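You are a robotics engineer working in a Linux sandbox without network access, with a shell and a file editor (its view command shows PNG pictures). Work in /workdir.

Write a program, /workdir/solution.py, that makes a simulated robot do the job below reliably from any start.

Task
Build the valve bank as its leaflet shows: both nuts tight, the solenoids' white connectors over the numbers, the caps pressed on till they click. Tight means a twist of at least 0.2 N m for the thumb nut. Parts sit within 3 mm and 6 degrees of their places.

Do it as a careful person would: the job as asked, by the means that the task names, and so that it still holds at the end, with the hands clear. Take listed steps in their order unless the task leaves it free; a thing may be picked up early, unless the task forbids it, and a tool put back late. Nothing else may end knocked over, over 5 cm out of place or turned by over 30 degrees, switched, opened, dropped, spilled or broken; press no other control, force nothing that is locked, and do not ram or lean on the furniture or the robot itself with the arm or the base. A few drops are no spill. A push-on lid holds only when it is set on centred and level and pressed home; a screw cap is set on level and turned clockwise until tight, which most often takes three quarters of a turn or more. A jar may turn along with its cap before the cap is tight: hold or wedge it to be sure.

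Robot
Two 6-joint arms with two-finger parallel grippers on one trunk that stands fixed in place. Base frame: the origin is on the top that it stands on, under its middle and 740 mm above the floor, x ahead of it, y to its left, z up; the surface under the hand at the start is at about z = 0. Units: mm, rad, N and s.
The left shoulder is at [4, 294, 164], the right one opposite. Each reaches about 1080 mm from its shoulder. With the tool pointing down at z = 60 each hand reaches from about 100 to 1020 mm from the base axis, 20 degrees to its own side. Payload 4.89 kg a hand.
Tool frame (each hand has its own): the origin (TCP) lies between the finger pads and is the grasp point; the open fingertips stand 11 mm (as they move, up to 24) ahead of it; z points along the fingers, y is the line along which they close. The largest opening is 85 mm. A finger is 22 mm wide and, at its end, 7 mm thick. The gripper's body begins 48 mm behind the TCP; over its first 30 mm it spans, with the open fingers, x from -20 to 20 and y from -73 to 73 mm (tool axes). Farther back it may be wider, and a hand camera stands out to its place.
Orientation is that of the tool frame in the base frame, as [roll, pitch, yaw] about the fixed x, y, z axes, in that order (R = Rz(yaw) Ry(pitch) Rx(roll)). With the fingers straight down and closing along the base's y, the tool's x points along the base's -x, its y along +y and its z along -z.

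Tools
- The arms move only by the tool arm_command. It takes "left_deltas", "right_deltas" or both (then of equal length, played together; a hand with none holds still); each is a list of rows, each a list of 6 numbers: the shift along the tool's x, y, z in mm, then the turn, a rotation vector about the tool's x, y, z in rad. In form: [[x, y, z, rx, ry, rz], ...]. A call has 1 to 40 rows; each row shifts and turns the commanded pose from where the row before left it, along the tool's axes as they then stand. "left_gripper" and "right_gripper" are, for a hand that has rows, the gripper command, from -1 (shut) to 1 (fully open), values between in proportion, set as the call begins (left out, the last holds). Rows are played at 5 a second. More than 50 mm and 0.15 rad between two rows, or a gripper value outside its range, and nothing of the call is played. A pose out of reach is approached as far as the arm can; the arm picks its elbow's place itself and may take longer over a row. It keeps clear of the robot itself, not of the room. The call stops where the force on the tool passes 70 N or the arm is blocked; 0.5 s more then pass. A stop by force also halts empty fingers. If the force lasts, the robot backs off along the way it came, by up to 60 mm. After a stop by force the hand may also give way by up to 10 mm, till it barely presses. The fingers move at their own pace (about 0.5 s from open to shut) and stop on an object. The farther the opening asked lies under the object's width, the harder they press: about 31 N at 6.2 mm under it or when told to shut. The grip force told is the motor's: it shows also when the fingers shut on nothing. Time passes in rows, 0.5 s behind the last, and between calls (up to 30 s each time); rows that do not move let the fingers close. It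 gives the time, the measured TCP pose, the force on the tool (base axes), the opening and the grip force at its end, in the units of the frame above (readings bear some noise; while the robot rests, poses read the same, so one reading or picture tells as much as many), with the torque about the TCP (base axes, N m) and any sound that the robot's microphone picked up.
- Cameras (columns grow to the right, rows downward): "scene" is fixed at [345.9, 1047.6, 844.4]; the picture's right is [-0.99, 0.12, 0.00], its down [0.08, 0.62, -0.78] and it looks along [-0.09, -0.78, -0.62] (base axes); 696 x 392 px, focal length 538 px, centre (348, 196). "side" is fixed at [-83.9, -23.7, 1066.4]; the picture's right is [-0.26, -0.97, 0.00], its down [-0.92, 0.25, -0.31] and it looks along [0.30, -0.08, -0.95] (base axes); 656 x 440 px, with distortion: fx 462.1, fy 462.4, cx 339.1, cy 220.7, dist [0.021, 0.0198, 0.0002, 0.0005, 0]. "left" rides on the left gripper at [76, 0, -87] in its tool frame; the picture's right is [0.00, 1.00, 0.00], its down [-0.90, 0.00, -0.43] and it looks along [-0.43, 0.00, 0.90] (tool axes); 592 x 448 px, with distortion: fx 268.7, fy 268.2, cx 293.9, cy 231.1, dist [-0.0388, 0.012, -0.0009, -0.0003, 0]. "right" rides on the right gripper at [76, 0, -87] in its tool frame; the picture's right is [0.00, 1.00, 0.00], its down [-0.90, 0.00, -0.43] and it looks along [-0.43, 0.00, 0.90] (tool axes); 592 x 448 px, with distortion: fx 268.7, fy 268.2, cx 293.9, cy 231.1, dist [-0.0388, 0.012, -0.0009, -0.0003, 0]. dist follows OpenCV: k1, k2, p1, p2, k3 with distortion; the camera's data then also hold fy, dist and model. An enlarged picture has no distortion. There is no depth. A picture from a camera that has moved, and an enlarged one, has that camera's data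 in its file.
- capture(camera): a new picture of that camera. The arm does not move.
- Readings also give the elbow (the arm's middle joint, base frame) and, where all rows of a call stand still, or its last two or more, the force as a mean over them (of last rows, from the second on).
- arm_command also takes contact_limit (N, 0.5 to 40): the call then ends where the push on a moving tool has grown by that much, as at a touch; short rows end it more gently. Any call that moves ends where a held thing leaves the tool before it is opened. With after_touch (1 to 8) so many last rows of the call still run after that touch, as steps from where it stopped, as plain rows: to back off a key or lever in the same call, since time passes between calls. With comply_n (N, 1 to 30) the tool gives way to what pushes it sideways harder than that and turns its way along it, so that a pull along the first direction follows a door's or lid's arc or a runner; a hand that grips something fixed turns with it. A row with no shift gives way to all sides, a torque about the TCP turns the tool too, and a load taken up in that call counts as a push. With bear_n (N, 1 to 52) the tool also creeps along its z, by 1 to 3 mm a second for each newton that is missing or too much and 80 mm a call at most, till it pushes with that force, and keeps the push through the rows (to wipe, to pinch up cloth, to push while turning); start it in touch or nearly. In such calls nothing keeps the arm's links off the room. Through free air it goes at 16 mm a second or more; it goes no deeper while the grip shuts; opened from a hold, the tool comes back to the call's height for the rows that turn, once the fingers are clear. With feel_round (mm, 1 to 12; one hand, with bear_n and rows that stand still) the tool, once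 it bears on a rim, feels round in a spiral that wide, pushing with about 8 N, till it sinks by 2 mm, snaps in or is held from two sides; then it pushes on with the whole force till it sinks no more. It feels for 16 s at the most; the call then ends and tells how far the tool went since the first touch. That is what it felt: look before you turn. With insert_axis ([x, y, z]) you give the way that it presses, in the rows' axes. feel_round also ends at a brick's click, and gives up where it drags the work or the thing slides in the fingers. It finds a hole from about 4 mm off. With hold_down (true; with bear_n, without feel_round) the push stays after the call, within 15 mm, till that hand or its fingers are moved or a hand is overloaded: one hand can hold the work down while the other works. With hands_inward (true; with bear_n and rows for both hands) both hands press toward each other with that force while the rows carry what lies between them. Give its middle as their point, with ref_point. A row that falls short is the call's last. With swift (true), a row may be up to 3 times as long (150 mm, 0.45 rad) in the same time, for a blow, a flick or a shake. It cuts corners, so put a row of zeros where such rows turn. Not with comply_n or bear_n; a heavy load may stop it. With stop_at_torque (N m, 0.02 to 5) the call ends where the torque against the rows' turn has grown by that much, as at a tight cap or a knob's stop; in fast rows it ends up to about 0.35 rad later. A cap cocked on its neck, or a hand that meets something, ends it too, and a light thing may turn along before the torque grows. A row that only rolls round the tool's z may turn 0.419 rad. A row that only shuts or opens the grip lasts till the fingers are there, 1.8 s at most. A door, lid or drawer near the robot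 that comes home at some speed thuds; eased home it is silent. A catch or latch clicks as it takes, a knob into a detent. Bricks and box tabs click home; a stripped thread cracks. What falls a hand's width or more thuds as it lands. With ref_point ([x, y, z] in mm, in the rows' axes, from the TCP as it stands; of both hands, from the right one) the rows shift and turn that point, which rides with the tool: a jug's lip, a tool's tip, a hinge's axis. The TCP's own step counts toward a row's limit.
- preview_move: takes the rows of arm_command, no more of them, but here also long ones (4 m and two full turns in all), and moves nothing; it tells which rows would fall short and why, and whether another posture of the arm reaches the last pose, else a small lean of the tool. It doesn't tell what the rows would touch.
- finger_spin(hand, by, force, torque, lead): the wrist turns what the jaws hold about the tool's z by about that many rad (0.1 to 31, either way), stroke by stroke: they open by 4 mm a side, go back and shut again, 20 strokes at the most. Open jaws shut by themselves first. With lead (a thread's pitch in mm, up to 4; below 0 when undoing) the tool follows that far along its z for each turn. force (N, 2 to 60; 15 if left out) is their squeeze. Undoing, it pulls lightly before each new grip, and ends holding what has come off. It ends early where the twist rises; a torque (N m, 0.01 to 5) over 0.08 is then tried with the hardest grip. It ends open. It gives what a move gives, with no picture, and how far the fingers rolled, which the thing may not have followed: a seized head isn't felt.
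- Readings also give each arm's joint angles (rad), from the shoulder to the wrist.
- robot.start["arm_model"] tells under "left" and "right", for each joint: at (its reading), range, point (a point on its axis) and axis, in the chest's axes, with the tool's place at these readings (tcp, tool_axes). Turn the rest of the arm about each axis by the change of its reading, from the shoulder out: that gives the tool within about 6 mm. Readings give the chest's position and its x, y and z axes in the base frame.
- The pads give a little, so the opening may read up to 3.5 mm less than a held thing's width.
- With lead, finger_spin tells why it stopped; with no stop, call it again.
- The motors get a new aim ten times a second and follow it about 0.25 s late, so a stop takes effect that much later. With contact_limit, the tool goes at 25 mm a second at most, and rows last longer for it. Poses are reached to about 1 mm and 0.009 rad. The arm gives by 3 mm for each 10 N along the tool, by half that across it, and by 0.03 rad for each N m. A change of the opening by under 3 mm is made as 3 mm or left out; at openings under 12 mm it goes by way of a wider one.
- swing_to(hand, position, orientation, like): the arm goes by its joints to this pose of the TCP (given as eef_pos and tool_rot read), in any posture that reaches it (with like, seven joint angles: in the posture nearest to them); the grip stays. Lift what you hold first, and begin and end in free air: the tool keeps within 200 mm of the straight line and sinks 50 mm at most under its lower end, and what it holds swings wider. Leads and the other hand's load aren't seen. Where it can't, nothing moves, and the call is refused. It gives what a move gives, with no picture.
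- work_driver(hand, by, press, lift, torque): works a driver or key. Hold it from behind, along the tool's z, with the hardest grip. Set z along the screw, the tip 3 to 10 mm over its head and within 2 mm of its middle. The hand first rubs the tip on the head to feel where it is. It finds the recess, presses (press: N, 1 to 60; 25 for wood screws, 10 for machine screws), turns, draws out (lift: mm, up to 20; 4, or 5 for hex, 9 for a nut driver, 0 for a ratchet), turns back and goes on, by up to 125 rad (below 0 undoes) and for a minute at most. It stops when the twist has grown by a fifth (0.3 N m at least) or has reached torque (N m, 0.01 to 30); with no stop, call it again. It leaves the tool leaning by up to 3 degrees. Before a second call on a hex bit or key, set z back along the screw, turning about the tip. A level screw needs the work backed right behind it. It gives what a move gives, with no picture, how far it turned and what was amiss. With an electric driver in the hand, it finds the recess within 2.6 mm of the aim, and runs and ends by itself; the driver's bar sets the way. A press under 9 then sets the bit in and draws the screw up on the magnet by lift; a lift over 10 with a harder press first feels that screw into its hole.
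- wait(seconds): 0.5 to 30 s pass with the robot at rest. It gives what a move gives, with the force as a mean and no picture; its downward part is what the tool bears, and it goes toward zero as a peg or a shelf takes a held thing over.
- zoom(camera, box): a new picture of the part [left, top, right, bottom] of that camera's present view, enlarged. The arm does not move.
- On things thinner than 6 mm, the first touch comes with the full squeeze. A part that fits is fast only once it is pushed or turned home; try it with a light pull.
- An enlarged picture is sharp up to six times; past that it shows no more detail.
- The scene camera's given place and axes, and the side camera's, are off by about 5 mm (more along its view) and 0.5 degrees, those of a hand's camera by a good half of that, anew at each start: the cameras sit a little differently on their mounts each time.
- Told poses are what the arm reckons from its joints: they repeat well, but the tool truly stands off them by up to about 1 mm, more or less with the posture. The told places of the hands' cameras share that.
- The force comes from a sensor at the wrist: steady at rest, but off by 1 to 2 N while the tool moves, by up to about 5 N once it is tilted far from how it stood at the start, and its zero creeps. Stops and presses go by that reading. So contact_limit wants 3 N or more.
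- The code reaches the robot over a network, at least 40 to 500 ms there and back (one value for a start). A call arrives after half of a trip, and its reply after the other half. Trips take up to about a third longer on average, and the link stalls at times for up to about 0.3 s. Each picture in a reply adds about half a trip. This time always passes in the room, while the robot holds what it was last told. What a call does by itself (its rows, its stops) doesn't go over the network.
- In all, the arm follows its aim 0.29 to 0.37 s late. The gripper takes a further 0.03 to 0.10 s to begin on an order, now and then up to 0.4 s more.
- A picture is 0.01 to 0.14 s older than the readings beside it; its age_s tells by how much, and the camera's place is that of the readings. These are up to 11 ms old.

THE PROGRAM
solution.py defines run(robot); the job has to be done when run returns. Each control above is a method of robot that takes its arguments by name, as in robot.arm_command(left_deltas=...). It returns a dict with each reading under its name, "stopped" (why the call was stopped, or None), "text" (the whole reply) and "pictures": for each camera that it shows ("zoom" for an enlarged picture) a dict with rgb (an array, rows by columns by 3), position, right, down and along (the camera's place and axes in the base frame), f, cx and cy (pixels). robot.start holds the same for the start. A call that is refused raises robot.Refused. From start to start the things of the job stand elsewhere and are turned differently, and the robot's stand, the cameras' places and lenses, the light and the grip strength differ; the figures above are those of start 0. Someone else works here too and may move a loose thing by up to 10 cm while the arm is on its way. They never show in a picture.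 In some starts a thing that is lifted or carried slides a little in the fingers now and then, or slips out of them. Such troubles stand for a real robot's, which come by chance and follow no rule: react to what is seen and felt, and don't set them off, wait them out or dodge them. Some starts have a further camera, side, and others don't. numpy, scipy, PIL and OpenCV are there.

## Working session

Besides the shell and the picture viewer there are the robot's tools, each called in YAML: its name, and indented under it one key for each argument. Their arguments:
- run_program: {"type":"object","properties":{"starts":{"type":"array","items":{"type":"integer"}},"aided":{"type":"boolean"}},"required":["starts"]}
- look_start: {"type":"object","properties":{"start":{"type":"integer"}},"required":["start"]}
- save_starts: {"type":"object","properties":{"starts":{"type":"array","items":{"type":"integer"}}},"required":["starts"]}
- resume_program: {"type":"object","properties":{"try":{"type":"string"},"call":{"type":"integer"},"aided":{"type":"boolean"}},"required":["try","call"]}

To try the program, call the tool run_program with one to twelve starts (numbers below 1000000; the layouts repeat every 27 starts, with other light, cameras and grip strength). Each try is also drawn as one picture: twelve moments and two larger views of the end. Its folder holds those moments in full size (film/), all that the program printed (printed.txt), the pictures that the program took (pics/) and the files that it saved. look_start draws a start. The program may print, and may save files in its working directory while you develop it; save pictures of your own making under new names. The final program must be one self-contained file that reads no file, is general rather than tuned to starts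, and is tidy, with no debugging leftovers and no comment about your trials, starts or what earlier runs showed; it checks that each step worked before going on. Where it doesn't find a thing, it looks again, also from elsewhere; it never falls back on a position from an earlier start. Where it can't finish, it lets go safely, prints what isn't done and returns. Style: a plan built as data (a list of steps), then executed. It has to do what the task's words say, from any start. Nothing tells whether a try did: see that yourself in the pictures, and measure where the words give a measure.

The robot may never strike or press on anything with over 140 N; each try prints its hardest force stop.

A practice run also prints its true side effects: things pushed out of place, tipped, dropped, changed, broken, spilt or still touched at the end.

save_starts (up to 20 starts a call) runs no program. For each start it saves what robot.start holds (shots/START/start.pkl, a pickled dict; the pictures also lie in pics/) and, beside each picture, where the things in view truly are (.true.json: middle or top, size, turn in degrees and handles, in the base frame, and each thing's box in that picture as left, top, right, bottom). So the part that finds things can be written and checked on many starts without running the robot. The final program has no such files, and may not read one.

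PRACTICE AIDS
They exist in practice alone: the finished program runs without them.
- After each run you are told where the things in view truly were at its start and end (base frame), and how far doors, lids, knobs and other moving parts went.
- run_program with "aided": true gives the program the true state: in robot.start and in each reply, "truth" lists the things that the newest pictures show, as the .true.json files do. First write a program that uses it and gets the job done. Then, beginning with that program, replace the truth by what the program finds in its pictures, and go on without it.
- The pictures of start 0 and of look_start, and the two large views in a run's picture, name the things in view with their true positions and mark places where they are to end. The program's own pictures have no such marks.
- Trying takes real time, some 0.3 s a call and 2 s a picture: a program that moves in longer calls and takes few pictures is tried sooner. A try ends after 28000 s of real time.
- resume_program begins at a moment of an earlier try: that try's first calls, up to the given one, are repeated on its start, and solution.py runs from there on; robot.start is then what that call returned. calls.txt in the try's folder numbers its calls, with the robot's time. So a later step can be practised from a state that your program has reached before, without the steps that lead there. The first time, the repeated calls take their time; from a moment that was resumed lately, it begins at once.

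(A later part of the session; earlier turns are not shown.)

```bash
cd /workdir; cat src/i_bench.py src/j_grips.py; cat dev/hooks.py dev/lg.sh dev/mk.sh dev/ed.py
```

```text
# ---------------------------------------------------------------- the bench

START_HEIGHT, SURVEY_HEIGHT, CRUISE_HEIGHT = 340.0, 430.0, 100.0
REAR, LEFT_END = -330.0, 700.0
MAST = [(MAST_FOOT, np.eye(4)), rod_between(MAST_POLE[0][0], MAST_POLE[1][0], 25)]


class Bench:
    """What is known of the bench. Of the two arms `arm` works, while `idle` stands parked."""

    def __init__(self, robot):
        self.arm, self.idle = (Arm(robot, name) for name in SIDES)
        self.top = np.array([[-45.0, -520.0], [400.0, LEFT_END]])
        self.bounds = np.array([[REAR, -515.0], [700.0, LEFT_END]])
        self.manifold = self.leaflet = self.chart = self.hold = None
        self.floor = START_HEIGHT - 40
        self.furniture, self.loose, self.fitted = [], [], []
        self.open_seats, self.failed_grips = [], []

    def things(self, but=None):
        """All that stands on the bench, as shapes with their poses."""
        fixed = [] if self.manifold is None else [(MANIFOLD, self.manifold), (FITTINGS, self.manifold)]
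        return (self.furniture + [thing for thing in fixed if thing[0] is not but]
                + [part.thing for part in self.fitted + self.loose if part is not but])

    def screens(self, but=None):
        return MAST + arm_screens(self.idle.side, self.idle.joints) + self.things(but)

    def room(self, arm, opening, but=None, **options):
        other = self.idle.joints if arm is self.arm else PARKED
        return Room(arm.side, other, self.things(but), self.bounds, opening, **options)

    def travel(self, goal, opening=None):
        """Takes the working hand to a pose, high over the loose things."""
        load = self.hold and apply(self.hold.held, self.hold.kind.shape.skin)
        width = max(self.arm.opening, opening or 0)
        room = self.room(self.arm, width, load=load, floor=self.floor, finger_margin=10, body_margin=15)
        self.arm.travel(goal, room, opening)

    def swap(self):
        """Parks the working arm, so that the other one can work."""
        self.travel(forward(self.arm.side, PARKED)[0][0])
        self.arm, self.idle = self.idle, self.arm

    def look(self, points=None, but=None):
        view = self.arm.look(points)
        view.screens += self.screens(but)
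        return view

    def reaches(self, pose):
        """Takes the open hand to a pose, if it can get there."""
        try:
            if np.isfinite(self.room(self.arm, FULL_OPENING).crowding([pose])[0]):
                self.travel(pose, FULL_OPENING)
                return True
        except NoRoute:
            pass
        return False

    def views_from(self, poses, but=None):
        """Yields a picture from each of the poses that the hand can get to."""
        return (self.look(but=but) for pose in poses if self.reaches(pose))

    def raise_hands(self):
        for arm in (self.arm, self.idle):
            if arm.pose[2, 3] < START_HEIGHT:
                arm.glide(shift(z=START_HEIGHT - arm.pose[2, 3]) @ arm.aim)
        self.arm, self.idle = self.idle, self.arm
        self.swap()

    def find_fixtures(self):
        """Finds the manifold, the leaflet, the cartons and the wall."""
        poses = [hand_pose((x, y, SURVEY_HEIGHT), yaw) for x, yaw in ((215, 0), (290, -0.4), (150, 0.3))
                 for y in (230, -20, -270)]
        charts = []
        for view in self.views_from(poses):
            charts.append(Chart(view, self.top))
            if len(charts) >= 3:
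                found = find_manifold(charts), find_leaflet(charts), find_cartons(charts)
                if all(each is not None for each in found):
                    break
        else:
            raise Trouble('the manifold, the leaflet or the cartons are nowhere to be seen')
        self.manifold, self.leaflet, front = found
        cartons = Shape([box(CARTON_DEPTH, 2400, 0, CARTON_HEIGHT, 'any', x=CARTON_DEPTH / 2)])
        self.furniture = [(LEAFLET_STAND, self.leaflet), (cartons, shift(x=front - 3))]
        self.top[1, 0], self.bounds[1, 0], self.floor = front, front + CARTON_DEPTH, CRUISE_HEIGHT
        views = [chart.view for chart in charts]
        close = self.calibrate(views)
        for view in views + close:
            view.pose = view.told @ self.arm.mount
            view.screens = [thing for thing in view.screens if thing[0] is not FITTINGS]
        self.manifold = right_way_round([Chart(view, self.top) for view in close], self.manifold)
        wall = find_wall([Chart(view, self.top) for view in views], (200, front - 20))
        if wall is not None:
            self.top[0, 1] = self.bounds[0, 1] = wall

    def calibrate(self, earlier=()):
        """Finds how the camera sits on the hand from views of the manifold; returns the new ones."""
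        x, y = self.manifold[:2, 3]
        poses = [hand_pose((x + 20, y, z), yaw * self.arm.side)
                 for yaw, z in ((0, 330), (-1.9, 215), (-0.6, 185), (0.7, 215))]
        views = list(self.views_from(poses, but=MANIFOLD))

        def manifold(values):
            return self.manifold @ twist([values[0], values[1], 0, 0, 0, values[2]])

        fit = fit_edges([*earlier, *views], MANIFOLD,
                        lambda values, view: inverse(view.told @ twist(values[3:])) @ manifold(values),
                        [10, 10, 0.1, 3, 3, 3, 0.01, 0.01, 0.01], [8, 6, 4, 3, 2, 1.5, 1, 0.7, 0.7])
        if len(views) < 3 or fit.support < 0.6:
            raise Trouble(f'the {self.arm.name} camera does not show the manifold well')
        self.manifold, self.arm.mount = manifold(fit.values), twist(fit.values[3:])
        return views

    def read_leaflet(self):
        """The solenoids in the order of the stations, as the leaflet's view from above has them."""
        panel = apply(self.leaflet @ ABOVE_PANEL, [[x, y, 0] for x in (-190, 190) for y in (-90, 90)])
        x, y, _ = panel.mean(0)
        poses = [hand_pose((x - back, y + aside, z), -aside / 300, 0.15)
                 for back, z in ((150, 300), (110, 380)) for aside in (60, 160, -60)]
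        for view in self.views_from(poses):
            white = Chart(view, self.top).white
            view.screens = self.arm.own_screens(self.arm.pose, FULL_OPENING)
            sheet, _ = refine([view], LEAFLET, self.leaflet, (8, 8, 0, 0, 0, 0.03), (10, 6, 4, 2))
            order = solenoid_order(self.arm.look(panel), sheet, white)
            if order:
                return order
        raise Trouble('the leaflet cannot be read')

    def levels_under(self, chart, cell, kind):
        """The heights of the surfaces on which a thing that shows in a cell may stand."""
        def foot(level):
            return chart.point(cell, level + 12) - 12 * UP

        levels = {0.0, REST_HEIGHT} if kind is BAR else {0.0}
        for shape, pose in self.things() if kind.spins != 2 else []:
            for solid in shape.solids:
                if isinstance(solid, Box) and solid.colour in ('black', 'steel', 'tan', 'blue'):
                    level = pose[2, 3] + solid.high[2]
                    if pose[2, 2] > 0.99 and solid_gap(solid, apply(inverse(pose), foot(level))) < 6:
                        levels.add(level)
        levels |= {seat[2] for each, seat in self.open_seats if each is kind and norm(foot(seat[2]) - seat) < 25}
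        return sorted(levels)

    def examine(self, chart, cell, colour):
        """Enlarges what shows at a cell of a chart; the part that it is, or None."""
        kinds = [kind for kind in KINDS if kind.colour in kindred(colour)]
        reach = max(kind.shape.radius for kind in kinds) + 25
        point = chart.point(cell, 12)
        close = Chart(self.look(ring(reach, 12, *point[:2], 8)[0]), self.top, chart.white)
        cells = close.blobs(kindred(colour), 5, 80)
        if not cells:
            return None
        cell = min(cells, key=lambda cell: norm(cell - close.cells(point)))
        return identify(close, cell, [(kind, level) for kind in kinds
                                      for level in self.levels_under(close, cell, kind)])

    def observe(self):
        """Brings the list of loose things up to date with what the camera sees; returns the chart."""
        known, self.loose = self.loose, []
        chart = Chart(self.look(), self.top)
        self.loose = [part for part in known if chart.shows(*part.thing) > -0.5]
        chart.erase([part.thing for part in self.loose])
        for colours in dict.fromkeys(kindred(kind.colour) for kind in KINDS):
            for cell in chart.blobs(colours, 6, 120)[:10]:
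                point = chart.point(cell, 12)[:2]
                if ((self.top[0] - 60 < point).all() and (point < self.top[1]).all() and chart.has(colours, cell)
                        and any(self.lacks(kind) for kind in KINDS if kind.colour in colours)):
                    part = self.examine(chart, cell, colours[0])
                    if part:
                        chart.erase([each.thing for each in self.note(part)])
        return chart

    def sight(self, part):
        """Looks afresh at a listed part from near by; returns what is there now, or None."""
        self.chart = self.observe()
        if part not in self.loose:
            return None
        self.loose.remove(part)
        found = self.examine(self.chart, self.chart.cells(part.middle), part.kind.colour)
        if found is None:
            pose, fit = part.refit(self.look(part.frame), 2)
            found = Part(part.kind, pose, part.merit) if fit.support > 0.7 and fit.count > 30 else None
        return found and self.note(found)[0]

    def note(self, part):
        """Lists a part, in place of what was taken to be there; returns what it has listed."""
        parts = [part]
        if part.kind is BAR and abs(part.pose[2, 3] - REST_HEIGHT) < 1:
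            parts.append(Part(BAR_REST, shift(z=-REST_HEIGHT) @ part.pose))
        for new in parts:
            self.loose = [old for old in self.loose if old.kind.colour not in kindred(new.kind.colour)
                          or norm(old.middle[:2] - new.middle[:2]) > 15] + [new]
        return parts

    def lacks(self, kind):
        return sum(part.kind is kind for part in self.loose + self.fitted) < kind.count

    def spots(self, spacing):
        """A grid of points just over the bench."""
        xs, ys = (np.arange(low + 15, high, spacing) for low, high in self.top.T)
        return np.array([[x, y, 10] for x in xs for y in ys if abs(y - self.manifold[1, 3]) < 600])

    def search(self, kinds):
        """Looks the bench over, with one hand and then the other, till all these parts are listed."""
        spots = self.spots(30)
        unseen = 1 / (1 + (norm(spots[:, :2] - self.arm.pose[:2, 3]) / 250) ** 2)
        for is_second in (False, True):
            if is_second:
                self.swap()
            lookouts = self.lookouts(spots)
            for _ in range(min(7, len(lookouts))):
                pose, seen = lookouts.pop(np.argmax([unseen @ seen for _, seen in lookouts]))
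                unseen[seen] *= 0.02
                if self.reaches(pose):
                    self.observe()
                if not any(map(self.lacks, kinds)):
                    return

    def lookouts(self, spots):
        """Poses high over the bench, each with the spots that show well from it."""
        poses = [hand_pose((x, self.manifold[1, 3] + y, SURVEY_HEIGHT), yaw) for x in (130, 230, 330)
                 for y in range(-420, 421, 140) for yaw in (0, PI / 2, PI, -PI / 2)]
        costs = self.room(self.arm, FULL_OPENING, body_margin=25).crowding(poses)
        lookouts = []
        screens = [thing for thing in self.screens() if thing[0] is not MANIFOLD and thing[0].radius > 60]
        for pose in itertools.compress(poses, costs < 0.3):
            view = self.arm.view_from(pose)
            view.screens += screens
            steep = norm(spots[:, :2] - view.eye[:2]) < 0.8 * view.eye[2]
            lookouts.append((pose, steep & view.inside(view.project(spots), 25) & ~view.screened(spots)))
        return lookouts

    def free_spots(self, near):
        """A few places, not far from a point, where a part can stand with room all round."""
        spots = self.spots(25)
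        posts = [(Shape([Rod(190, 0, 20, 'any')]), shift(*arm_foot(side))) for side in SIDES.values()]
        gaps = [shape_gap(spots, *thing) for thing in self.things() + posts + MAST]
        gaps += [spots[:, 0] - 60, 500 - np.abs(spots[:, 1] - self.manifold[1, 3])]
        gaps = np.min(gaps, axis=0)
        merits = np.where(gaps > 35, np.minimum(gaps, 80) - 0.03 * norm(spots - near), -np.inf)
        chosen = []
        while len(chosen) < 4 and np.isfinite(merits.max()):
            chosen.append(spots[merits.argmax()] * [1, 1, 0])
            merits[norm(spots - chosen[-1]) < 130] = -np.inf
        return chosen


# ---------------------------------------------------------------- choosing how to take a part

PINCH_DEPTH, PAD_WIDTH, TIP_CLEARANCE = 5.5, 22.0, 1.7
FINGER_ROOM, HOVER_HEIGHT = 10.0, 110.0
LEANS = np.arange(-17, 19) * PI / 18
# A grip's pose is the tool's in the part's frame. A move takes a part from its `place` to its
# seat or, if it names an attitude, to a free spot, where it is set down that way up.
Grip = namedtuple('Grip', 'pose width cost')
Move = namedtuple('Move', 'cost arm part place grip attitude')
cost = attrgetter('cost')


def lean_of(tool):
    """How far the fingers lean from straight down; infinite unless they close level."""
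    lean = np.arccos(np.clip(-tool[2, 2], -1, 1))
    return lean if abs(tool[2, 1]) < 0.1 and lean < 1.1 else np.inf


def hover(tool):
    """The pose from which the hand comes down along its fingers."""
    return tool @ shift(z=HOVER_HEIGHT / tool[2, 2])


def grips(kind, attitudes, leans):
    """Yields the grips that keep the fingertips off the bench with the part in these attitudes."""
    for (rank, pinch), side, lean in itertools.product(enumerate(kind.pinches), (0, PI), leans):
        tip = tip_ahead(pinch.width)
        pose = deepest = hand_pose(pinch.point, pinch.yaw + side, lean) @ shift(z=PINCH_DEPTH - tip)
        leaning = sum(lean_of(attitude @ pose) ** 2 for attitude in attitudes)
        if np.isfinite(leaning) and (side == 0 or lean != 0 or kind.spins == 1):
            for up in [attitude[2, :3] for attitude in attitudes]:
                lowest = (apply(pose, [[x * PAD_WIDTH / 2, 0, tip] for x in (-1, 1)]) @ up).min()
                pose = shift(*up * max((kind.shape.corners @ up).min() + TIP_CLEARANCE - lowest, 0)) @ pose
            drawn_back = -(inverse(deepest) @ pose)[2, 3]
            if drawn_back < 8.5:
                yield Grip(pose, pinch.width, 1.5 * min(rank, 2) + 0.5 * drawn_back + 3 * leaning)


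def grip_costs(bench, arm, kind, grip, places, part=None, slack=0.0):
    """How crowded it is to hold a part at each of some places, and to carry it to or from there."""
    tools = np.array([place @ grip.pose for place in places])
    opening = grip.width + FINGER_ROOM
    costs = bench.room(arm, opening, floor=-1, slack=slack).crowding(tools)
    ways = [pose for tool in tools[costs < np.inf]
            for pose in (tool @ shift(z=-35), tool @ shift(z=-70), hover(tool))]
    laden = bench.room(arm, opening, but=part, load=apply(inverse(grip.pose), kind.shape.skin), slack=slack)
    costs[costs < np.inf] += laden.crowding(ways).reshape(-1, 3).mean(1)
    return costs


def pick_up(bench, arm, part, grip):
    """The best of the ways round in which a grip can take a part: its cost and the part's pose."""
    places = part.kind.alike(part.pose)
    costs = grip.cost + grip_costs(bench, arm, part.kind, grip, places, part)
    for number, tool in enumerate(place @ grip.pose for place in places):
        costs[number] += 0.25 * norm(untwist(inverse(arm.pose) @ tool)[3:])
        costs[number] += 6 * sum(apart(tool, failed) < 30 for failed in bench.failed_grips)
    return costs.min(), places[costs.argmin()]


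def onto_seat(bench, arm, kind, grip, seat, slack=0.0):
    """The best of the ways round in which a part in a grip can be seated: its cost and its pose.

    A nut needs room for whole turns, and begins where the wrist has a long turn ahead.
    """
    places = kind.alike(seat)
    costs = grip_costs(bench, arm, kind, grip, places, slack=slack)
    joints = [solve_joints(arm.side, place @ grip.pose) for place in places]
    rolls = np.array([np.nan if each is None else arm.side * each[5] for each in joints])
    if kind is NUT:
        is_free = np.isfinite(costs).sum() >= len(costs) - 2 and np.isfinite(costs[np.abs(rolls) < 2.95]).all()
        costs += 2 * np.nan_to_num(np.abs(rolls - 2.5)) if is_free else np.inf
    else:
        costs += 0.1 * np.nan_to_num(np.abs(rolls))
    return costs.min(), places[costs.argmin()]


def righting_costs(bench, arm, kind, places):
    """How crowded it would be to take a lying part again from over its top, to stand it up."""
    poses = [hand_pose(apply(place, kind.shape.middle) + 25 * (UP + place[:3, 2]),
                       np.arctan2(place[1, 2], place[0, 2]), -0.8) for place in places]
    return np.minimum(bench.room(arm, 45, body_margin=20).crowding(poses), 10)


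def onto_spot(bench, arm, kind, grip, attitude, spots, slack=0.0):
    """The best place on one of some spots for a part in a grip: its cost and its pose."""
    things = bench.things() + MAST
    places = [shift(*spot) @ turn(z=k * PI / 4) @ kind.resting(attitude) for spot in spots for k in range(8)]
    places = [place for place in places
              if min(shape_gap(apply(place, kind.shape.skin), *thing).min() for thing in things) > 12]
    if not places:
        return np.inf, None
    costs = grip_costs(bench, arm, kind, grip, places, slack=slack) + 0.01 * np.arange(len(places))
    if abs(attitude[2, 2]) < 0.9:
        costs += righting_costs(bench, arm, kind, places)
    return costs.min(), places[costs.argmin()]


def direct_moves(bench, arm, parts, seat):
    """Yields the moves that take one of some standing parts straight to a seat."""
    kind = parts[0].kind
    for grip in grips(kind, [UPRIGHT], [0.0]):
        takes = [(part, *pick_up(bench, arm, part, grip)) for part in parts if part.pose[2, 2] > 0.99]
        if any(np.isfinite(taking) for _, taking, _ in takes):
            seating, _ = onto_seat(bench, arm, kind, grip, seat)
            yield from (Move(taking + seating, arm, part, place, grip, None) for part, taking, place in takes)


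def relay_moves(bench, arm, part):
    """Yields a move that sets a part down in the open, as nearly upright as one move can get it."""
    kind, spots = part.kind, bench.free_spots(part.middle)
    for number, attitude in enumerate(kind.attitudes):
        takes = [(*pick_up(bench, arm, part, grip), grip) for grip in grips(kind, [part.pose, attitude], LEANS)]
        for taking, place, grip in sorted(takes, key=lambda take: take[0]):
            setting = onto_spot(bench, arm, kind, grip, attitude, spots)[0] if np.isfinite(taking) else np.inf
            if np.isfinite(setting):
                yield Move(taking + setting + 20 * number, arm, part, place, grip, attitude)
                return


def choose_move(bench, kind, seat):
    """The next move toward seating a part of a kind; a neighbour's, if that is in its way."""
    parts = sorted((part for part in bench.loose if part.kind is kind), key=attrgetter('merit'))[::-1]
    if not parts:
        raise Trouble(f'no {kind.name} is to be seen')
    parts = parts[:kind.count - sum(part.kind is kind for part in bench.fitted)]
    neighbours = [other for other in bench.loose if other.kind.pinches and other not in parts
                  and min(norm(part.corners - other.middle).min() for part in parts) < 100]
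    rounds = [lambda arm: direct_moves(bench, arm, parts, seat)]
    rounds += [lambda arm, part=part: relay_moves(bench, arm, part) for part in parts + neighbours]
    for moves_of in rounds:
        moves = list(moves_of(bench.arm))
        if not any(move.cost < 10 for move in moves):
            moves += [move._replace(cost=move.cost + 3) for move in moves_of(bench.idle)]
        if any(np.isfinite(move.cost) for move in moves):
            return min(moves, key=cost)
    raise Trouble(f'neither hand can get at a {kind.name}')

# ======== DEV HOOKS (never in the final program)
import pickle, time
np.set_printoptions(suppress=True, precision=2, linewidth=200)
LOG = open('log.txt', 'a', buffering=1)
TRUTH, COUNT, T0 = {}, itertools.count(), time.time()
def log(*a): print(f'{time.time()-T0:5.0f}', *a, file=LOG)
class Spy:
    def __init__(s, robot):
        s.r, s.start, s.Refused, s.n, s.pics = robot, robot.start, robot.Refused, 0, 0
    def __getattr__(s, name):
        def call(**k):
            out = getattr(s.r, name)(**k); s.n += 1; TRUTH['n'] = s.n
            if 'truth' in out and name in ('capture', 'zoom'):
                t = out['truth']; TRUTH['last'] = t['things'] if isinstance(t, dict) else t
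            if out.get('stopped') or out.get('heard'): log(f'  [{s.n}]', (out.get('stopped') or '')[:150], out.get('heard') or '')
            return out
        return call
def dump_view(v):
    return dict(png=cv2.imencode('.png', v.rgb)[1], told=v.told, pose=v.pose, focal=v.focal, centre=v.centre, lens=v.lens,
                screens=[([(type(x).__name__, tuple(x)) for x in sh.solids], p) for sh, p in v.screens])
_identify = identify
def identify(chart, cell, options):
    part = _identify(chart, cell, options); k = next(COUNT)
    pickle.dump(dict(view=dump_view(chart.view), white=chart.white, top=TRUTH['bench'].top, tool=TRUTH['bench'].arm.pose, cell=cell, options=[(x.name, l) for x, l in options], truth=TRUTH.get('last')), open(f'id{k:03d}.pkl', 'wb'))
    log('id', k, options[0][0].colour, chart.point(cell, 12)[:2].round(), '->', part and (part.kind.name, part.middle.round(1), round(float(np.degrees(np.arccos(part.pose[2, 2].clip(-1, 1))))), round(float(np.degrees(heading(part.pose)))), round(float(part.merit), 2)))
    return part
_init = Bench.__init__
def init(self, robot): TRUTH['bench'] = self; _init(self, robot)
_cal = Bench.calibrate
def cal(self, *a):
    r = _cal(self, *a); log('cal', self.arm.name, self.manifold[:2, 3], untwist(self.arm.mount) * [1, 1, 1, 1e3, 1e3, 1e3]); return r
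Bench.calibrate = cal
Bench.__init__ = init

def true_near(point, word):
    T = [t for t in TRUTH.get('last') or [] if word.split()[-1] in t['name'] and (word.split()[-1] != 'solenoid' or t['name'] == word)]
    if not T: return None
    t = min(T, key=lambda t: norm(np.array(t['centre']) - point))
    return f"true {(np.array(t['centre']) - point).round(1)} {t['yaw']} {t['tilt']}"
def state(a):
    return f"tcp {a.pose[:3,3]} F {a.reading('wrist_force')} Tz {a.reading('ft_torque')[2]} w {a.opening} g {a.reading('grip_force')} q5 {a.joints[5]:.2f}"
def keep(tag, view, **more):
    k = next(COUNT); b = TRUTH['bench']
    pickle.dump(dict(view=dump_view(view), tool=b.arm.pose, opening=b.arm.opening, truth=TRUTH.get('last'), held=b.hold and b.hold.held, white=b.chart and b.chart.white, **more), open(f'{tag}{k:03d}.pkl', 'wb'))
    return f'{tag}{k:03d}'
def slide(view, hold):
    arm = hold.arm; pads = shift(z=tip_ahead(hold.grip.width) - 6)
    f = fit_edges([view], hold.kind.shape, lambda v, w: inverse(w.pose) @ arm.pose @ pads @ twist([v[0], 0, v[1], 0, v[2], 0]) @ inverse(pads) @ hold.held, (3, 3, .15), (2, 1.5, 1, .7, .7))
    return f"slide {f.values[:2].round(1)} {np.degrees(f.values[2]):.1f} s {f.support:.2f}"
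def debug(tag, *a):
    b = TRUTH['bench']; arm = b.arm; n = f"[{TRUTH['n']}]"
    if time.time() - T0 > TRUTH.get('cap', 3300): raise SystemExit('dev time cap')
    if tag == 'near':
        move, place, fit, dz, view = a; k = move.part.kind
        log(n, keep(tag, view, kind=k.name, place=place), arm.name, k.name, 'w', move.grip.width, 'lean %.2f' % lean_of(place @ move.grip.pose), 'relay' if move.attitude is not None else '', place[:3, 3].round(1), 'fit', fit.values[[0, 1]].round(1), 's %.2f dz %.1f' % (fit.support, dz), true_near(apply(place, k.shape.middle), k.name))
    elif tag == 'gripped':
        hold, fit, view = a; k = hold.kind
        log(n, keep(tag, view, kind=k.name, place=hold.part.pose, marks=hold.marks), 'w', arm.opening, 'g', arm.reading('grip_force'), 'fit', fit.values[[0, 1]].round(1), 's %.2f' % fit.support, 'off', untwist(hold.held @ hold.move.grip.pose)[:3].round(1), slide(view, hold), true_near(hold.part.middle, k.name))
    elif tag == 'gauge':
        k = b.hold.kind
        log(n, keep(tag, a[0], kind=k.name), 'w', arm.opening, 'still %.2f of %d med %.2f' % (a[1].mean(), len(a[1]), np.median(np.abs(a[2]))), slide(a[0], b.hold), true_near(b.hold.part.middle, k.name))
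    elif tag == 'manifold':
        log(n, keep(tag, a[2], place=a[0]), a[0][:3, 3], a[1].values[[0, 1, 5]], 's %.2f' % a[1].support, a[1].count)
    elif tag == 'left':
        log(n, '   left %.1f' % a[0], state(arm))
    elif tag == 'confirm':
        step, pose, fit, view = a
        log(n, keep(tag, view, kind=step.kind.name, place=b.manifold @ step.seat), fit.values[:3], 'yaw %.1f s %.2f' % (np.degrees(fit.values[5]), fit.support), fit.count, true_near(apply(b.manifold @ step.seat, step.kind.shape.middle), step.kind.name))
    elif tag == 'done':
        log(n, '=== DONE', a[0].title, 't', arm.readings['t'])
    else:
        log(n, '  ', tag, *[str(x)[:40] for x in a], state(arm))
_print = print
def print(*a, **k):
    if k: return _print(*a, **k)
    log('!!!', *a)
    if 'built' in str(a[0]): _print(*a)
_run = run
def run(robot):
    try: _run(Spy(robot))
    except SystemExit: _print('dev time cap')
#!/bin/bash
# usage: lg.sh run  -> compact log
sed 's/stopped in row [0-9]* ([a-z]* hand): the force on the tool changed by as much as was asked.*/TOUCH/; s/stopped in row [0-9]* ([a-z]* hand): the torque grew.*/TORQUE/; s/array//g; s/  */ /g' /workdir/runs/$1/log.txt | cut -c1-${2:-200}
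#!/bin/bash
cd /workdir && cat src/*.py dev/hooks.py "$@" > solution.py && python3 -m py_compile solution.py && echo built
def sub(p,a,b):
    import glob
    p=glob.glob(f'/workdir/src/{p}_*.py')[0] if len(p)==1 else '/workdir/'+p
    s=open(p).read(); assert s.count(a)==1,(p,s.count(a),a); open(p,'w').write(s.replace(a,b))
```

```bash
cd /workdir; dev/lg.sh 023_start3 170; ls runs/023_start3 | head -80
```

```text
 38 cal left [ 254. -102.63] [-1.43 0.15 2.84 6.14 -3.36 -2.46]
 64 cal right [ 254.53 -103.23] [ 0.2 2.44 -2.7 -1.63 -2.08 -1.59]
 79 id 0 blue [170. 211.] -> ('clamp bar', ([173.5, 205.7, 18. ]), 0, 108, 1.32)
 81 id 1 tan [326. 200.] -> ('rack', ([326.3, 199.3, 10. ]), 0, 90, 1.19)
 84 id 2 brass [391. 197.] -> ('cartridge', ([391.3, 195.3, 37.8]), 0, 0, 1.58)
 86 id 3 brass [ 378. -600.] -> ('cap', ([ 378.3, -603.6, 7.5]), 0, 0, 1.16)
 89 id 4 brass [ 273. -373.] -> ('thumb nut', ([ 273.2, -373.1, 9. ]), 0, 0, 1.49)
 91 id 5 brass [ 100. -262.] -> ('thumb nut', ([ 99.7, -262. , 9. ]), 0, 0, 1.39)
 94 id 6 brass [ 352. -404.] -> ('cap', ([ 352. , -406.2, 7.5]), 0, 0, 1.2)
 96 id 7 brass [384. 82.] -> ('cartridge', ([383.8, 80.9, 37.8]), 0, 0, 1.58)
 98 id 8 brass [166. -30.] -> ('cap', ([164.1, -29.8, 7.5]), 0, 0, 1.21)
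 101 id 9 brass [ 390. -123.] -> ('cartridge', ([ 389.5, -123. , 37.9]), 0, 0, 1.71)
 104 id 10 red [ 220. -504.] -> ('red solenoid', ([ 216. , -498.9, 16. ]), 0, -93, 1.29)
 107 id 11 black [ 154. -170.] -> ('black solenoid', ([ 152. , -173.5, 16. ]), 0, -38, 1.35)
 112 id 12 green [ 323. -283.] -> ('green solenoid', ([ 331.1, -275.1, 16. ]), 0, 118, 1.24)
 120 id 13 brass [384. 79.] -> ('cartridge', ([383.9, 78.6, 37.8]), 0, 0, 1.65)
 125 [67] near014 right cartridge w 12 lean 0.00 [383.5 78.5 -0. ] fit [-0.4 -0. ] s 0.86 dz -0.1 true [0.5 0.5 1.2] -21.0 0
 131 [71] gripped015 w 11.9 g 38.2 fit [-0.8 -0.3] s 0.86 off [-0. 0.9 0.7] slide [-0.3 0.4] 0.1 s 0.86 true [0.9 0.5 1.2] -21.0 0
 144 [76] gauge016 w 11.9 still 0.89 of 81 med 0.06 slide [-0.7 1. ] 0.5 s 0.86 true [ 0.5 -0.9 0.8] -96.0 0
 145 [77] manifold017 [ 254.23 -103.61 -0. ] [-0.3 -0.38 0. ] s 0.91 270
 148 [79] left 33.3 tcp [254.5 -52.5 110.3] F [0.0, 0.3, -1.3] Tz 0.01 w 11.9 g 37.3 q5 -0.03
 150 [80] TOUCH
 152 [81] left 5.5 tcp [254.2 -51.6 82.5] F [0.3, 1.3, 0.0] Tz 0.02 w 11.9 g 38.3 q5 -0.02
 160 [82] stopped in row 5 (right hand): it sank and bears again, or is held from two sides; the commanded pose is now the measured one 
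 160 [82] left 0.5 tcp [254.9 -50.1 77.5] F [-0.6, -0.5, 0.7] Tz 0.02 w 11.9 g 38.2 q5 -0.04
 164 [85] confirm018 [0.04 1.12 0.65] yaw 0.0 s 0.81 203 true [-0.1 1.6 1.2] -96.0 0
 164 [85] === DONE cartridge into bore 1 t 110.2
 170 id 19 brass [ 389. -123.] -> ('cartridge', ([ 388.7, -123.9, 37.8]), 0, 0, 1.67)
 175 [91] near020 right cartridge w 12 lean 0.00 [ 388.5 -123.9 -0. ] fit [-0.2 0. ] s 0.85 dz -0.0 true [ 0.5 -0.1 1.2] 76.0 0
 182 [97] gripped021 w 11.9 g 38.2 fit [-0.3 1. ] s 0.78 off [-1.1 0.9 0.2] slide [-0.2 0.5] 0.6 s 0.82 true [-0. -1.4 1.1] 76.0 0
 187 [100] stopped in row 4 (right hand): the held thing left the tool; the commanded pose is now the measured one thud
 187 !!! cartridge into bore 2: the right arm was stopped: stopped in row 4 (right hand): the held thing left the tool; the commanded pose is now the measured one
 196 id 22 brass [364. -75.] -> ('cartridge', ([381. , -56.6, 11.6]), 101, -133, 1.28)
 203 id 23 brass [392. 193.] -> ('cartridge', ([392.1, 192.4, 37.8]), 0, 0, 1.63)
 208 [111] near024 right cartridge w 12 lean 0.00 [391.4 192.1 -0. ] fit [-0.7 -0.3] s 0.84 dz 0.1 true [ 0.6 -0.1 1.2] 177.0 0
 214 [115] gripped025 w 11.5 g 38.1 fit [-0.8 -0.1] s 0.81 off [0. 0.8 1. ] slide [ 0.1 -0.1] 0.1 s 0.82 true [1.1 0.4 1.1] 177.0 0
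 227 [120] gauge026 w 11.5 still 0.93 of 76 med 0.02 slide [ 0.1 -0. ] 0.2 s 0.82 true [ 0.1 -0.2 0.4] 147.0 0
 229 [121] manifold027 [ 254.13 -102.95 -0. ] [-0.1 0.66 -0. ] s 0.79 154
 237 [126] left 33.0 tcp [ 255. -103.8 110.3] F [0.3, 0.4, -0.8] Tz 0.01 w 11.5 g 37.4 q5 -0.93
 240 [127] TOUCH
 243 [128] left 5.7 tcp [ 254.6 -102.9 83. ] F [0.4, 0.5, -0.4] Tz 0.02 w 11.5 g 38.1 q5 -0.92
 253 [129] stopped in row 5 (right hand): it sank and bears again, or is held from two sides; the commanded pose is now the measured one 
 253 [129] left 0.4 tcp [ 253.4 -101.5 77.7] F [1.2, -0.8, 0.7] Tz 0.01 w 11.5 g 37.7 q5 -0.91
 258 [132] confirm028 [-0.53 0.6 0.06] yaw 0.0 s 0.86 203 true [-0.1 -0.1 1.2] 147.0 0
 258 [132] === DONE cartridge into bore 2 t 174.6
 265 id 29 brass [372. -65.] -> ('cartridge', ([379.2, -57.4, 11.6]), 101, -131, 1.56)
 270 [138] near030 right cartridge w 12 lean 0.02 relay [354.7 -85.5 18.9] fit [-0.2 0.1] s 0.70 dz -1.9 true [ 0. -0.6 0.4] 151.0 101
 277 [143] gripped031 w 11.9 g 38.0 fit [-0.3 0.4] s 0.74 off [ 0.1 0.5 -0.1] slide [0.3 0.3] 1.2 s 0.83 true [ 0.2 -0.9 0.4] 151.0 101
 279 [144] stopped in row 6 (right hand): the held thing left the tool; the commanded pose is now the measured one 
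 279 !!! cartridge into bore 3: the right arm was stopped: stopped in row 6 (right hand): the held thing left the tool; the commanded pose is now the measured one
 290 id 32 brass [397. -50.] -> ('cartridge', ([413.9, -33.6, 11.6]), 101, -135, 1.43)
 301 id 33 brass [404. -44.] -> ('cartridge', ([412.9, -35.7, 11.6]), 101, -135, 1.51)
 306 [156] near034 right cartridge w 12 lean 0.15 relay [386.5 -62. 18.9] fit [-0. -0.2] s 0.80 dz -0.4 true [ 0.1 -0.2 0.4] 134.0 101
 315 [162] gripped035 w 11.9 g 37.9 fit [-0.9 -0.1] s 0.87 off [0.2 0.6 0.1] slide [-0.1 0.1] -0.3 s 0.90 true [0.7 0.3 0.4] 134.0 100
 317 [163] stopped in row 6 (right hand): the held thing left the tool; the commanded pose is now the measured one 
 317 !!! cartridge into bore 3: the right arm was stopped: stopped in row 6 (right hand): the held thing left the tool; the commanded pose is now the measured one
 328 id 36 brass [428. -22.] -> ('cartridge', ([428.2, -0.9, 11.6]), 101, -89, 1.19)
 328 !!! cartridge into bore 3: neither hand can get at a cartridge
 329 !!! cartridge into bore 3: neither hand can get at a cartridge
 330 !!! cartridge into bore 3: neither hand can get at a cartridge
 331 !!! cartridge into bore 3: neither hand can get at a cartridge
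 331 !!! cartridge into bore 3: neither hand can get at a cartridge
 332 !!! cartridge into bore 3: neither hand can get at a cartridge
 332 !!! 8 attempts have failed 10
calls.txt
confirm018.pkl
confirm028.pkl
film
film.png
gauge016.pkl
gauge026.pkl
gripped015.pkl
gripped021.pkl
gripped025.pkl
gripped031.pkl
gripped035.pkl
id000.pkl
id001.pkl
id002.pkl
id003.pkl
id004.pkl
id005.pkl
id006.pkl
id007.pkl
id008.pkl
id009.pkl
id010.pkl
id011.pkl
id012.pkl
id013.pkl
id019.pkl
id022.pkl
id023.pkl
id029.pkl
id032.pkl
id033.pkl
id036.pkl
log.txt
manifold017.pkl
manifold027.pkl
near014.pkl
near020.pkl
near024.pkl
near030.pkl
near034.pkl
pics
printed.txt
solution.py
```

View /workdir/runs/023_start3/film.png

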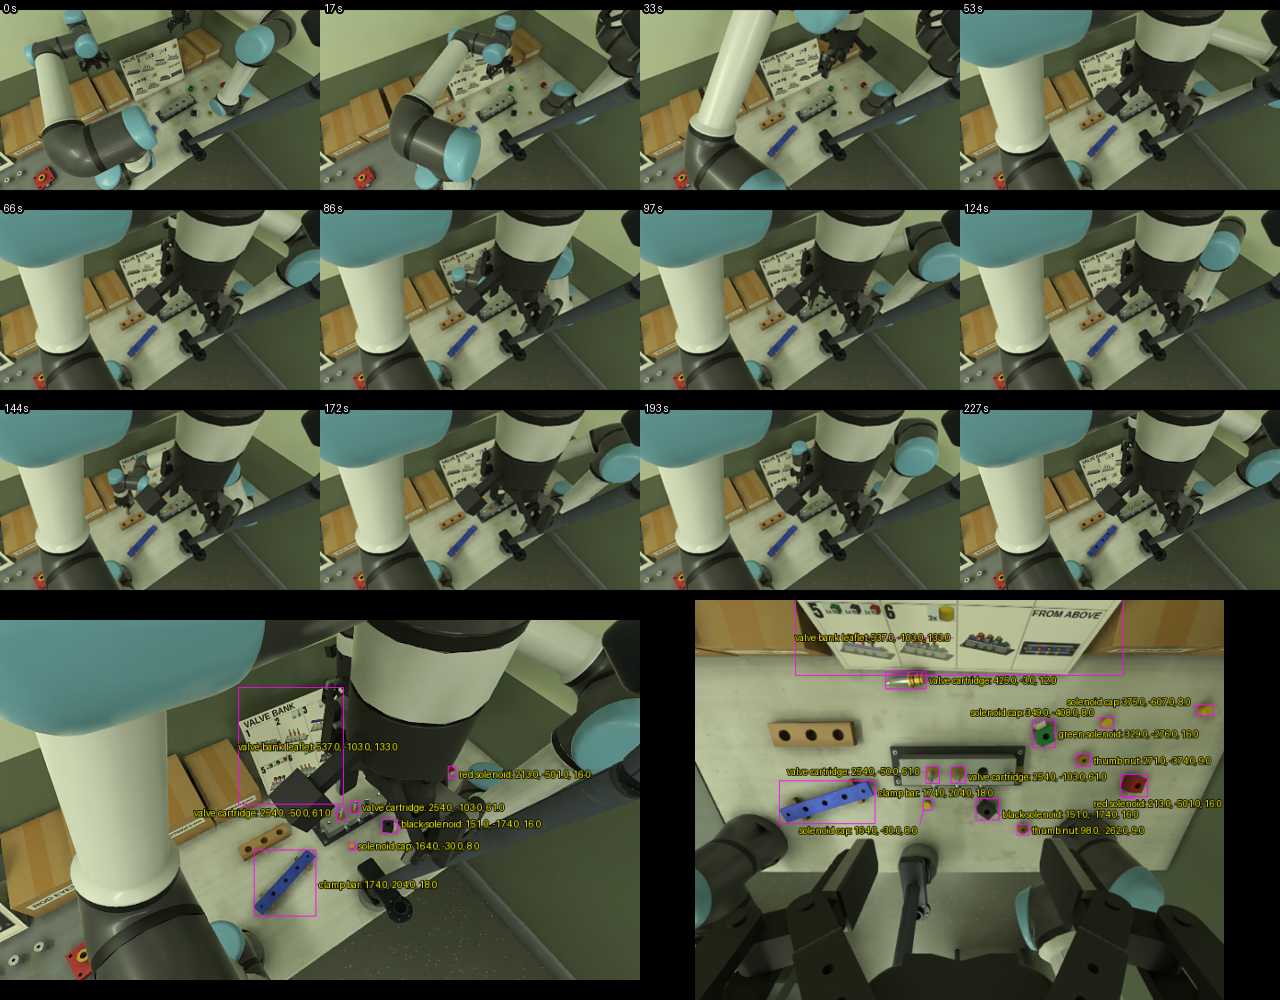

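```bash
cd /workdir; sed -n '95,102p;140,146p;160,166p' runs/023_start3/calls.txt | cut -c1-260; dev/lg.sh 022_start3 170 | tail -30
```

```text
95 123.0 s arm_command
96 124.2 s arm_command
97 124.3 s zoom
98 126.6 s arm_command
99 126.8 s preview_move
100 128.2 s arm_command
101 129.4 s arm_command
102 130.1 s preview_move
140 185.0 s arm_command
141 187.6 s arm_command
142 188.8 s arm_command
143 188.9 s zoom
144 190.7 s arm_command
145 191.9 s arm_command
146 193.0 s arm_command
160 215.9 s arm_command
161 217.1 s arm_command
162 217.2 s zoom
163 219.0 s arm_command
164 220.4 s arm_command
165 221.4 s arm_command
166 222.1 s preview_move
 1315 [465] TOUCH
 1327 id 83 red [ 326. -503.] -> ('red solenoid', ([ 319.8, -505.3, 16. ]), 0, -90, 1.25)
 1335 id 84 red [ 326. -506.] -> ('red solenoid', ([ 319.5, -505.3, 16. ]), 0, -90, 1.19)
 1343 [477] near085 left red solenoid w 46 lean 0.35 relay [ 325.82 -505.11 -0. ] fit [0.31 0.14 0. ] s 0.92 shows 0.77 true (([-0.8, -0.9, 0. ]), -90.0, 0)
 1354 [481] gripped086 w 46.1 g 37.8 fit [ 0.3 0.53 -0. ] s 0.89 off [-0.7 -0.72 -0.29] slide [-0.31 0. 0.26] [ 0.2 -0.6 0.1] s 0.95 n 162 true (([-1.1, -1.4, 0. ]), -90.
 1361 [485] gauge087 w 46.1 slide [-0.57 -0.07 0.84] [ 0.3 -0.4 0.2] s 0.93 n 162 true (([-0.7, -1.5, -0.3]), -90.0, 0)
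 1377 [488] TOUCH
 1381 !!! red solenoid onto station 1: no red solenoid can be got into a good grip
 1389 id 88 red [ 326. -502.] -> ('red solenoid', ([ 320. , -504.7, 16. ]), 0, -90, 1.22)
 1397 id 89 red [ 327. -505.] -> ('red solenoid', ([ 320.2, -504.4, 16. ]), 0, -90, 1.22)
 1406 [500] near090 left red solenoid w 46 lean 0.35 relay [ 326.41 -504.32 -0. ] fit [0.21 0.11 0. ] s 0.95 shows 0.77 true (([-1.4, -0.7, 0. ]), -90.0, 0)
 1416 [504] gripped091 w 46.1 g 37.7 fit [0.89 0.11 0. ] s 0.91 off [-0.35 -0.89 -0.05] slide [-0.57 0.05 0.6 ] [ 0.3 -0.6 0.2] s 0.98 n 162 true (([-1.3, -0.8, 0. ]), -9
 1423 [508] gauge092 w 46.1 slide [-0.21 0.25 0.37] [ 0.3 -0.4 0.2] s 0.98 n 147 true (([-1. , -0.4, -0.2]), -90.0, 0)
 1438 [511] TOUCH
 1450 id 93 red [ 326. -502.] -> ('red solenoid', ([ 319.8, -504.6, 16. ]), 0, -90, 1.23)
 1457 id 94 red [ 326. -505.] -> ('red solenoid', ([ 319.6, -504.6, 16. ]), 0, -90, 1.21)
 1465 [523] near095 left red solenoid w 46 lean 0.35 relay [ 325.58 -504.27 -0. ] fit [0.01 0.39 0. ] s 0.93 shows 0.77 true (([-0.6, -0.7, 0. ]), -90.0, 0)
 1475 [528] gripped096 w 46.1 g 37.1 fit [ 0.6 -0.01 0. ] s 0.93 off [ 0.56 -0.57 0.59] slide [-0.46 0.05 0.48] [ 0.1 -0.5 0. ] s 0.98 n 149 true (([-1.2, -0.7, 0. ]), -9
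 1478 [529] stopped in row 5 (left hand): the held thing left the tool; the commanded pose is now the measured one 
 1478 !!! red solenoid onto station 1: the left arm was stopped: stopped in row 5 (left hand): the held thing left the tool; the commanded pose is now the measured one
 1496 id 97 red [ 332. -503.] -> ('red solenoid', ([ 326.4, -501.6, 16. ]), 0, -75, 1.32)
 1512 id 98 red [ 331. -497.] -> ('red solenoid', ([ 325.7, -500.7, 16. ]), 0, -75, 1.26)
 1519 [541] near099 left red solenoid w 46 lean 0.17 relay [ 331.64 -498.84 -0. ] fit [ 0.08 0.31 -0. ] s 0.91 shows 0.90 true (([-0.8, -0.6, 0. ]), -75.0, 0)
 1528 [545] gripped100 w 46.1 g 37.8 fit [ 1.4 0.58 -0.01] s 0.83 off [ 0.43 -1. -1.22] slide [-0.73 -0.01 0.86] [0.3 1.5 0.2] s 0.79 n 162 true (([-1.2, -1.2, 0. ]), -75
 1533 !!! red solenoid onto station 1: a pose is out of the left arm's reach
 1533 !!! red solenoid onto station 1: a pose is out of the left arm's reach
 1533 !!! red solenoid onto station 1: a pose is out of the left arm's reach
 1533 !!! red solenoid onto station 1: a pose is out of the left arm's reach
 1533 !!! red solenoid onto station 1: a pose is out of the left arm's reach
 1533 !!! red solenoid onto station 1: a pose is out of the left arm's reach
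```

```bash
cd /workdir; dev/lg.sh 022_start3 120 | grep -E "near|left the tool|DONE|thud" | cut -c1-130; echo; dev/lg.sh 023_start2 170 | grep -B3 -A12 relay | head -60
```

```text
 171 [70] near014 right cartridge w 12 lean 0.00 [383.53 79.17 0. ] fit [ 0.01 0.44 -0. ] s 0.81 shows 0.95 true (([ 0.5
 246 [95] === DONE cartridge into bore 1 t 136.1
 257 [101] near020 right cartridge w 12 lean 0.00 [ 388.85 -124.29 0. ] fit [ 0.26 0.22 -0. ] s 0.77 shows 0.93 true (([
 299 [123] === DONE cartridge into bore 2 t 172.2
 311 [129] near026 right cartridge w 12 lean 0.00 [391.83 192.65 0. ] fit [ 0.23 0.36 -0. ] s 0.81 shows 0.86 true (([ 0
 363 [149] === DONE cartridge into bore 3 t 208.2
 379 [155] near032 right clamp bar w 36 lean 0.00 [174.07 204.52 14. ] fit [-0.12 0.48 0. ] s 0.92 shows 0.91 true (([-0
 437 [175] === DONE clamp bar over the stems t 245.2
 457 [184] near038 left thumb nut w 25 lean 0.00 [ 271.46 -373.5 -0. ] fit [-0.24 -0.16 -0. ] s 0.77 shows 0.97 true (([
 672 [243] === DONE thumb nut 1 tight t 378.4
 687 [249] near044 left thumb nut w 25 lean 0.00 [ 98.21 -261.64 0. ] fit [ 0. -0.47 -0. ] s 0.73 shows 0.98 true (([-0.
 903 [301] === DONE thumb nut 2 tight t 495.8
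 919 [307] near050 left red solenoid w 46 lean 0.35 relay [ 219.33 -500.25 0. ] fit [-0.22 0.06 -0. ] s 0.92 shows 0.79 
 981 [332] near055 left red solenoid w 46 lean 0.35 relay [ 326.16 -504.89 -0. ] fit [ 0.19 0.34 -0. ] s 0.90 shows 0.77
 1041 [357] near060 left red solenoid w 46 lean 0.35 relay [ 325.98 -504.35 -0. ] fit [0.21 0.33 0. ] s 0.94 shows 0.78 
 1103 [383] near065 left red solenoid w 46 lean 0.35 relay [ 325.36 -505.2 -0. ] fit [0.24 0.4 0. ] s 0.94 shows 0.77 tr
 1160 [407] near070 left red solenoid w 46 lean 0.35 relay [ 326.32 -505.64 -0. ] fit [0.04 0.12 0. ] s 0.94 shows 0.77 
 1219 [430] near075 left red solenoid w 46 lean 0.35 relay [ 326.2 -504.85 -0. ] fit [0.21 0.22 0. ] s 0.90 shows 0.77 t
 1280 [453] near080 left red solenoid w 46 lean 0.35 relay [ 326.35 -505.56 -0. ] fit [ 0.31 0.51 -0. ] s 0.91 shows 0.7
 1343 [477] near085 left red solenoid w 46 lean 0.35 relay [ 325.82 -505.11 -0. ] fit [0.31 0.14 0. ] s 0.92 shows 0.77 
 1406 [500] near090 left red solenoid w 46 lean 0.35 relay [ 326.41 -504.32 -0. ] fit [0.21 0.11 0. ] s 0.95 shows 0.77 
 1465 [523] near095 left red solenoid w 46 lean 0.35 relay [ 325.58 -504.27 -0. ] fit [0.01 0.39 0. ] s 0.93 shows 0.77 
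 1478 [529] stopped in row 5 (left hand): the held thing left the tool; the commanded pose is now the measured one 
 1519 [541] near099 left red solenoid w 46 lean 0.17 relay [ 331.64 -498.84 -0. ] fit [ 0.08 0.31 -0. ] s 0.91 shows 0.9

 289 [117] confirm024 [-0.01 0.99 1.09] yaw -0.0 s 0.89 203 true [0.4 0.1 1.1] 88.0 0
 289 [117] === DONE cartridge into bore 2 t 189.5
 297 id 25 brass [356. 75.] -> ('cartridge', ([366.3, 75.1, 11.6]), 101, 180, 1.54)
 303 [123] near026 right cartridge w 12 lean 0.02 relay [329.5 75.2 18.9] fit [ 0.3 -0. ] s 0.68 dz -2.4 true [-0.6 0.9 -0.6] 134.0 101
 311 [128] gripped027 w 11.6 g 25.5 fit [0.7 0.3] s 0.73 off [-0.3 0.3 -0.1] slide [-0. 0.7] 1.2 s 0.83 true [-1.3 0.4 -0.6] 134.0 101
 319 [132] gauge028 w 11.6 still 0.99 of 72 med 0.03 slide [0.1 0.5] 1.3 s 0.87 true [-0.2 -0.9 -0.5] 178.0 101
 329 [134] TOUCH
 339 id 29 brass [133. 159.] -> ('cartridge', ([145.2, 172.5, 11.6]), 101, -135, 1.51)
 345 [142] near030 right cartridge w 12 lean 0.72 relay [118.1 146.1 16.4] fit [-0.7 -0.4] s 0.75 dz -2.6 true [-0.5 -0.1 1.9] 179.0 101
 354 [148] gripped031 w 11.6 g 25.5 fit [0. 0.4] s 0.79 off [-0.2 0.4 0.7] slide [-0.1 0.1] 0.3 s 0.81 true [-0.1 -1.1 1.9] 180.0 101
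 369 [153] gauge032 w 11.6 still 0.86 of 111 med 0.10 slide [ 0. -0.1] 0.3 s 0.78 true [-0.1 2.6 -0.6] -79.0 0
 385 [156] TOUCH
 394 id 33 brass [ 321. -278.] -> ('cartridge', ([ 320.9, -277.2, 37.9]), 0, 0, 1.59)
 398 [164] near034 right cartridge w 12 lean 0.00 [ 321. -277.7 0. ] fit [ 0.1 -0.5] s 0.76 dz 1.4 true [-0. 1.7 1.1] -79.0 0
 406 [170] gripped035 w 11.6 g 26.3 fit [ 0.6 -0.8] s 0.70 off [-0.4 0.6 0.2] slide [0. 0.1] 0.6 s 0.83 true [-0.4 2.4 1.1] -79.0 0
 424 [175] gauge036 w 11.6 still 0.96 of 76 med 0.04 slide [0.1 0.1] 0.6 s 0.80 true [ 0.6 -2. 0.9] 101.0 0
 426 [176] manifold037 [253.69 -2.61 0. ] [0.13 0.52 0. ] s 0.83 174
 430 [179] left 32.7 tcp [254.1 -54.8 109.2] F [-0.1, 0.3, -0.9] Tz 0.0 w 11.6 g 25.6 q5 -0.82
 433 [180] TOUCH
 437 [182] left -0.4 tcp [254.1 -54.3 76.3] F [0.2, 2.3, 5.7] Tz 0.01 w 11.6 g 25.4 q5 -0.82
 442 [185] confirm038 [ 0.35 -0.54 0.87] yaw 0.0 s 0.89 205 true [ 0.2 -1.4 1.1] 101.0 0
--
 673 [271] confirm050 [0.46 0.39 2.09] yaw 0.0 s 0.96 157 true [0.8 0.8 0.3] 122.0 0
 673 [271] === DONE thumb nut 1 tight t 463.3
 689 id 51 brass [ 195. -456.] -> ('thumb nut', ([ 195.2, -455.6, 9. ]), 0, 0, 1.35)
 695 [278] near052 right thumb nut w 25 lean 0.52 relay [ 194.1 -455.6 0. ] fit [-1.2 0. ] s 0.73 dz 1.0 true [ 1.9 0.6 -0. ] -158.0 0
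 702 [282] gripped053 w 25.2 g 25.7 fit [-1.1 -0. ] s 0.76 off [-0.7 0. 0.3] slide [ 1.3 -1.9] 0.0 s 0.76 true [ 3. -0.2 0. ] -158.0 1
 713 [286] gauge054 w 25.2 still 0.93 of 92 med 0.01 slide [ 1.3 -1.8] 0.1 s 0.78 true [0.2 2.8 0.1] -68.0 1
 724 [288] TOUCH
 733 id 55 brass [ 371. -153.] -> ('thumb nut', ([ 370.5, -152.1, 9. ]), 0, 0, 1.52)
 737 [296] near056 right thumb nut w 25 lean 0.00 [ 371.1 -152.9 0. ] fit [ 0.6 -0.9] s 0.94 dz 0.9 true [-0.1 1.9 -0. ] -68.0 0
 744 [301] gripped057 w 25.2 g 25.9 fit [ 0.3 -0.4] s 0.90 off [0. 0.3 0.7] slide [ 0.6 -0.9] 0.0 s 0.91 true [ 0.4 2.4 -0. ] -69.0 1
 765 [306] gauge058 w 25.2 still 0.95 of 76 med 0.03 slide [ 0.5 -0.8] -0.2 s 0.89 true [2.3 0.6 0.9] -159.0 1
 766 [307] manifold059 [252.83 -3.61 0. ] [-0.44 0.15 0. ] s 0.73 297
 773 [312] left 10.7 tcp [ 253.3 -103. 107.1] F [-0.5, -0.4, -0.4] Tz 0.01 w 25.2 g 25.5 q5 -2.48
 775 [313] TOUCH
 779 [315] left -0.3 tcp [ 253.4 -103.3 96.3] F [-0.8, 0.2, 3.7] Tz -0.03 w 24.8 g 25.6 q5 -2.48
 793 [316] started tcp [ 253.4 -103.7 95.1] F [1.3, -1.8, 5.3] Tz 0.02 w 24.4 g 25.7 q5 2.84
```

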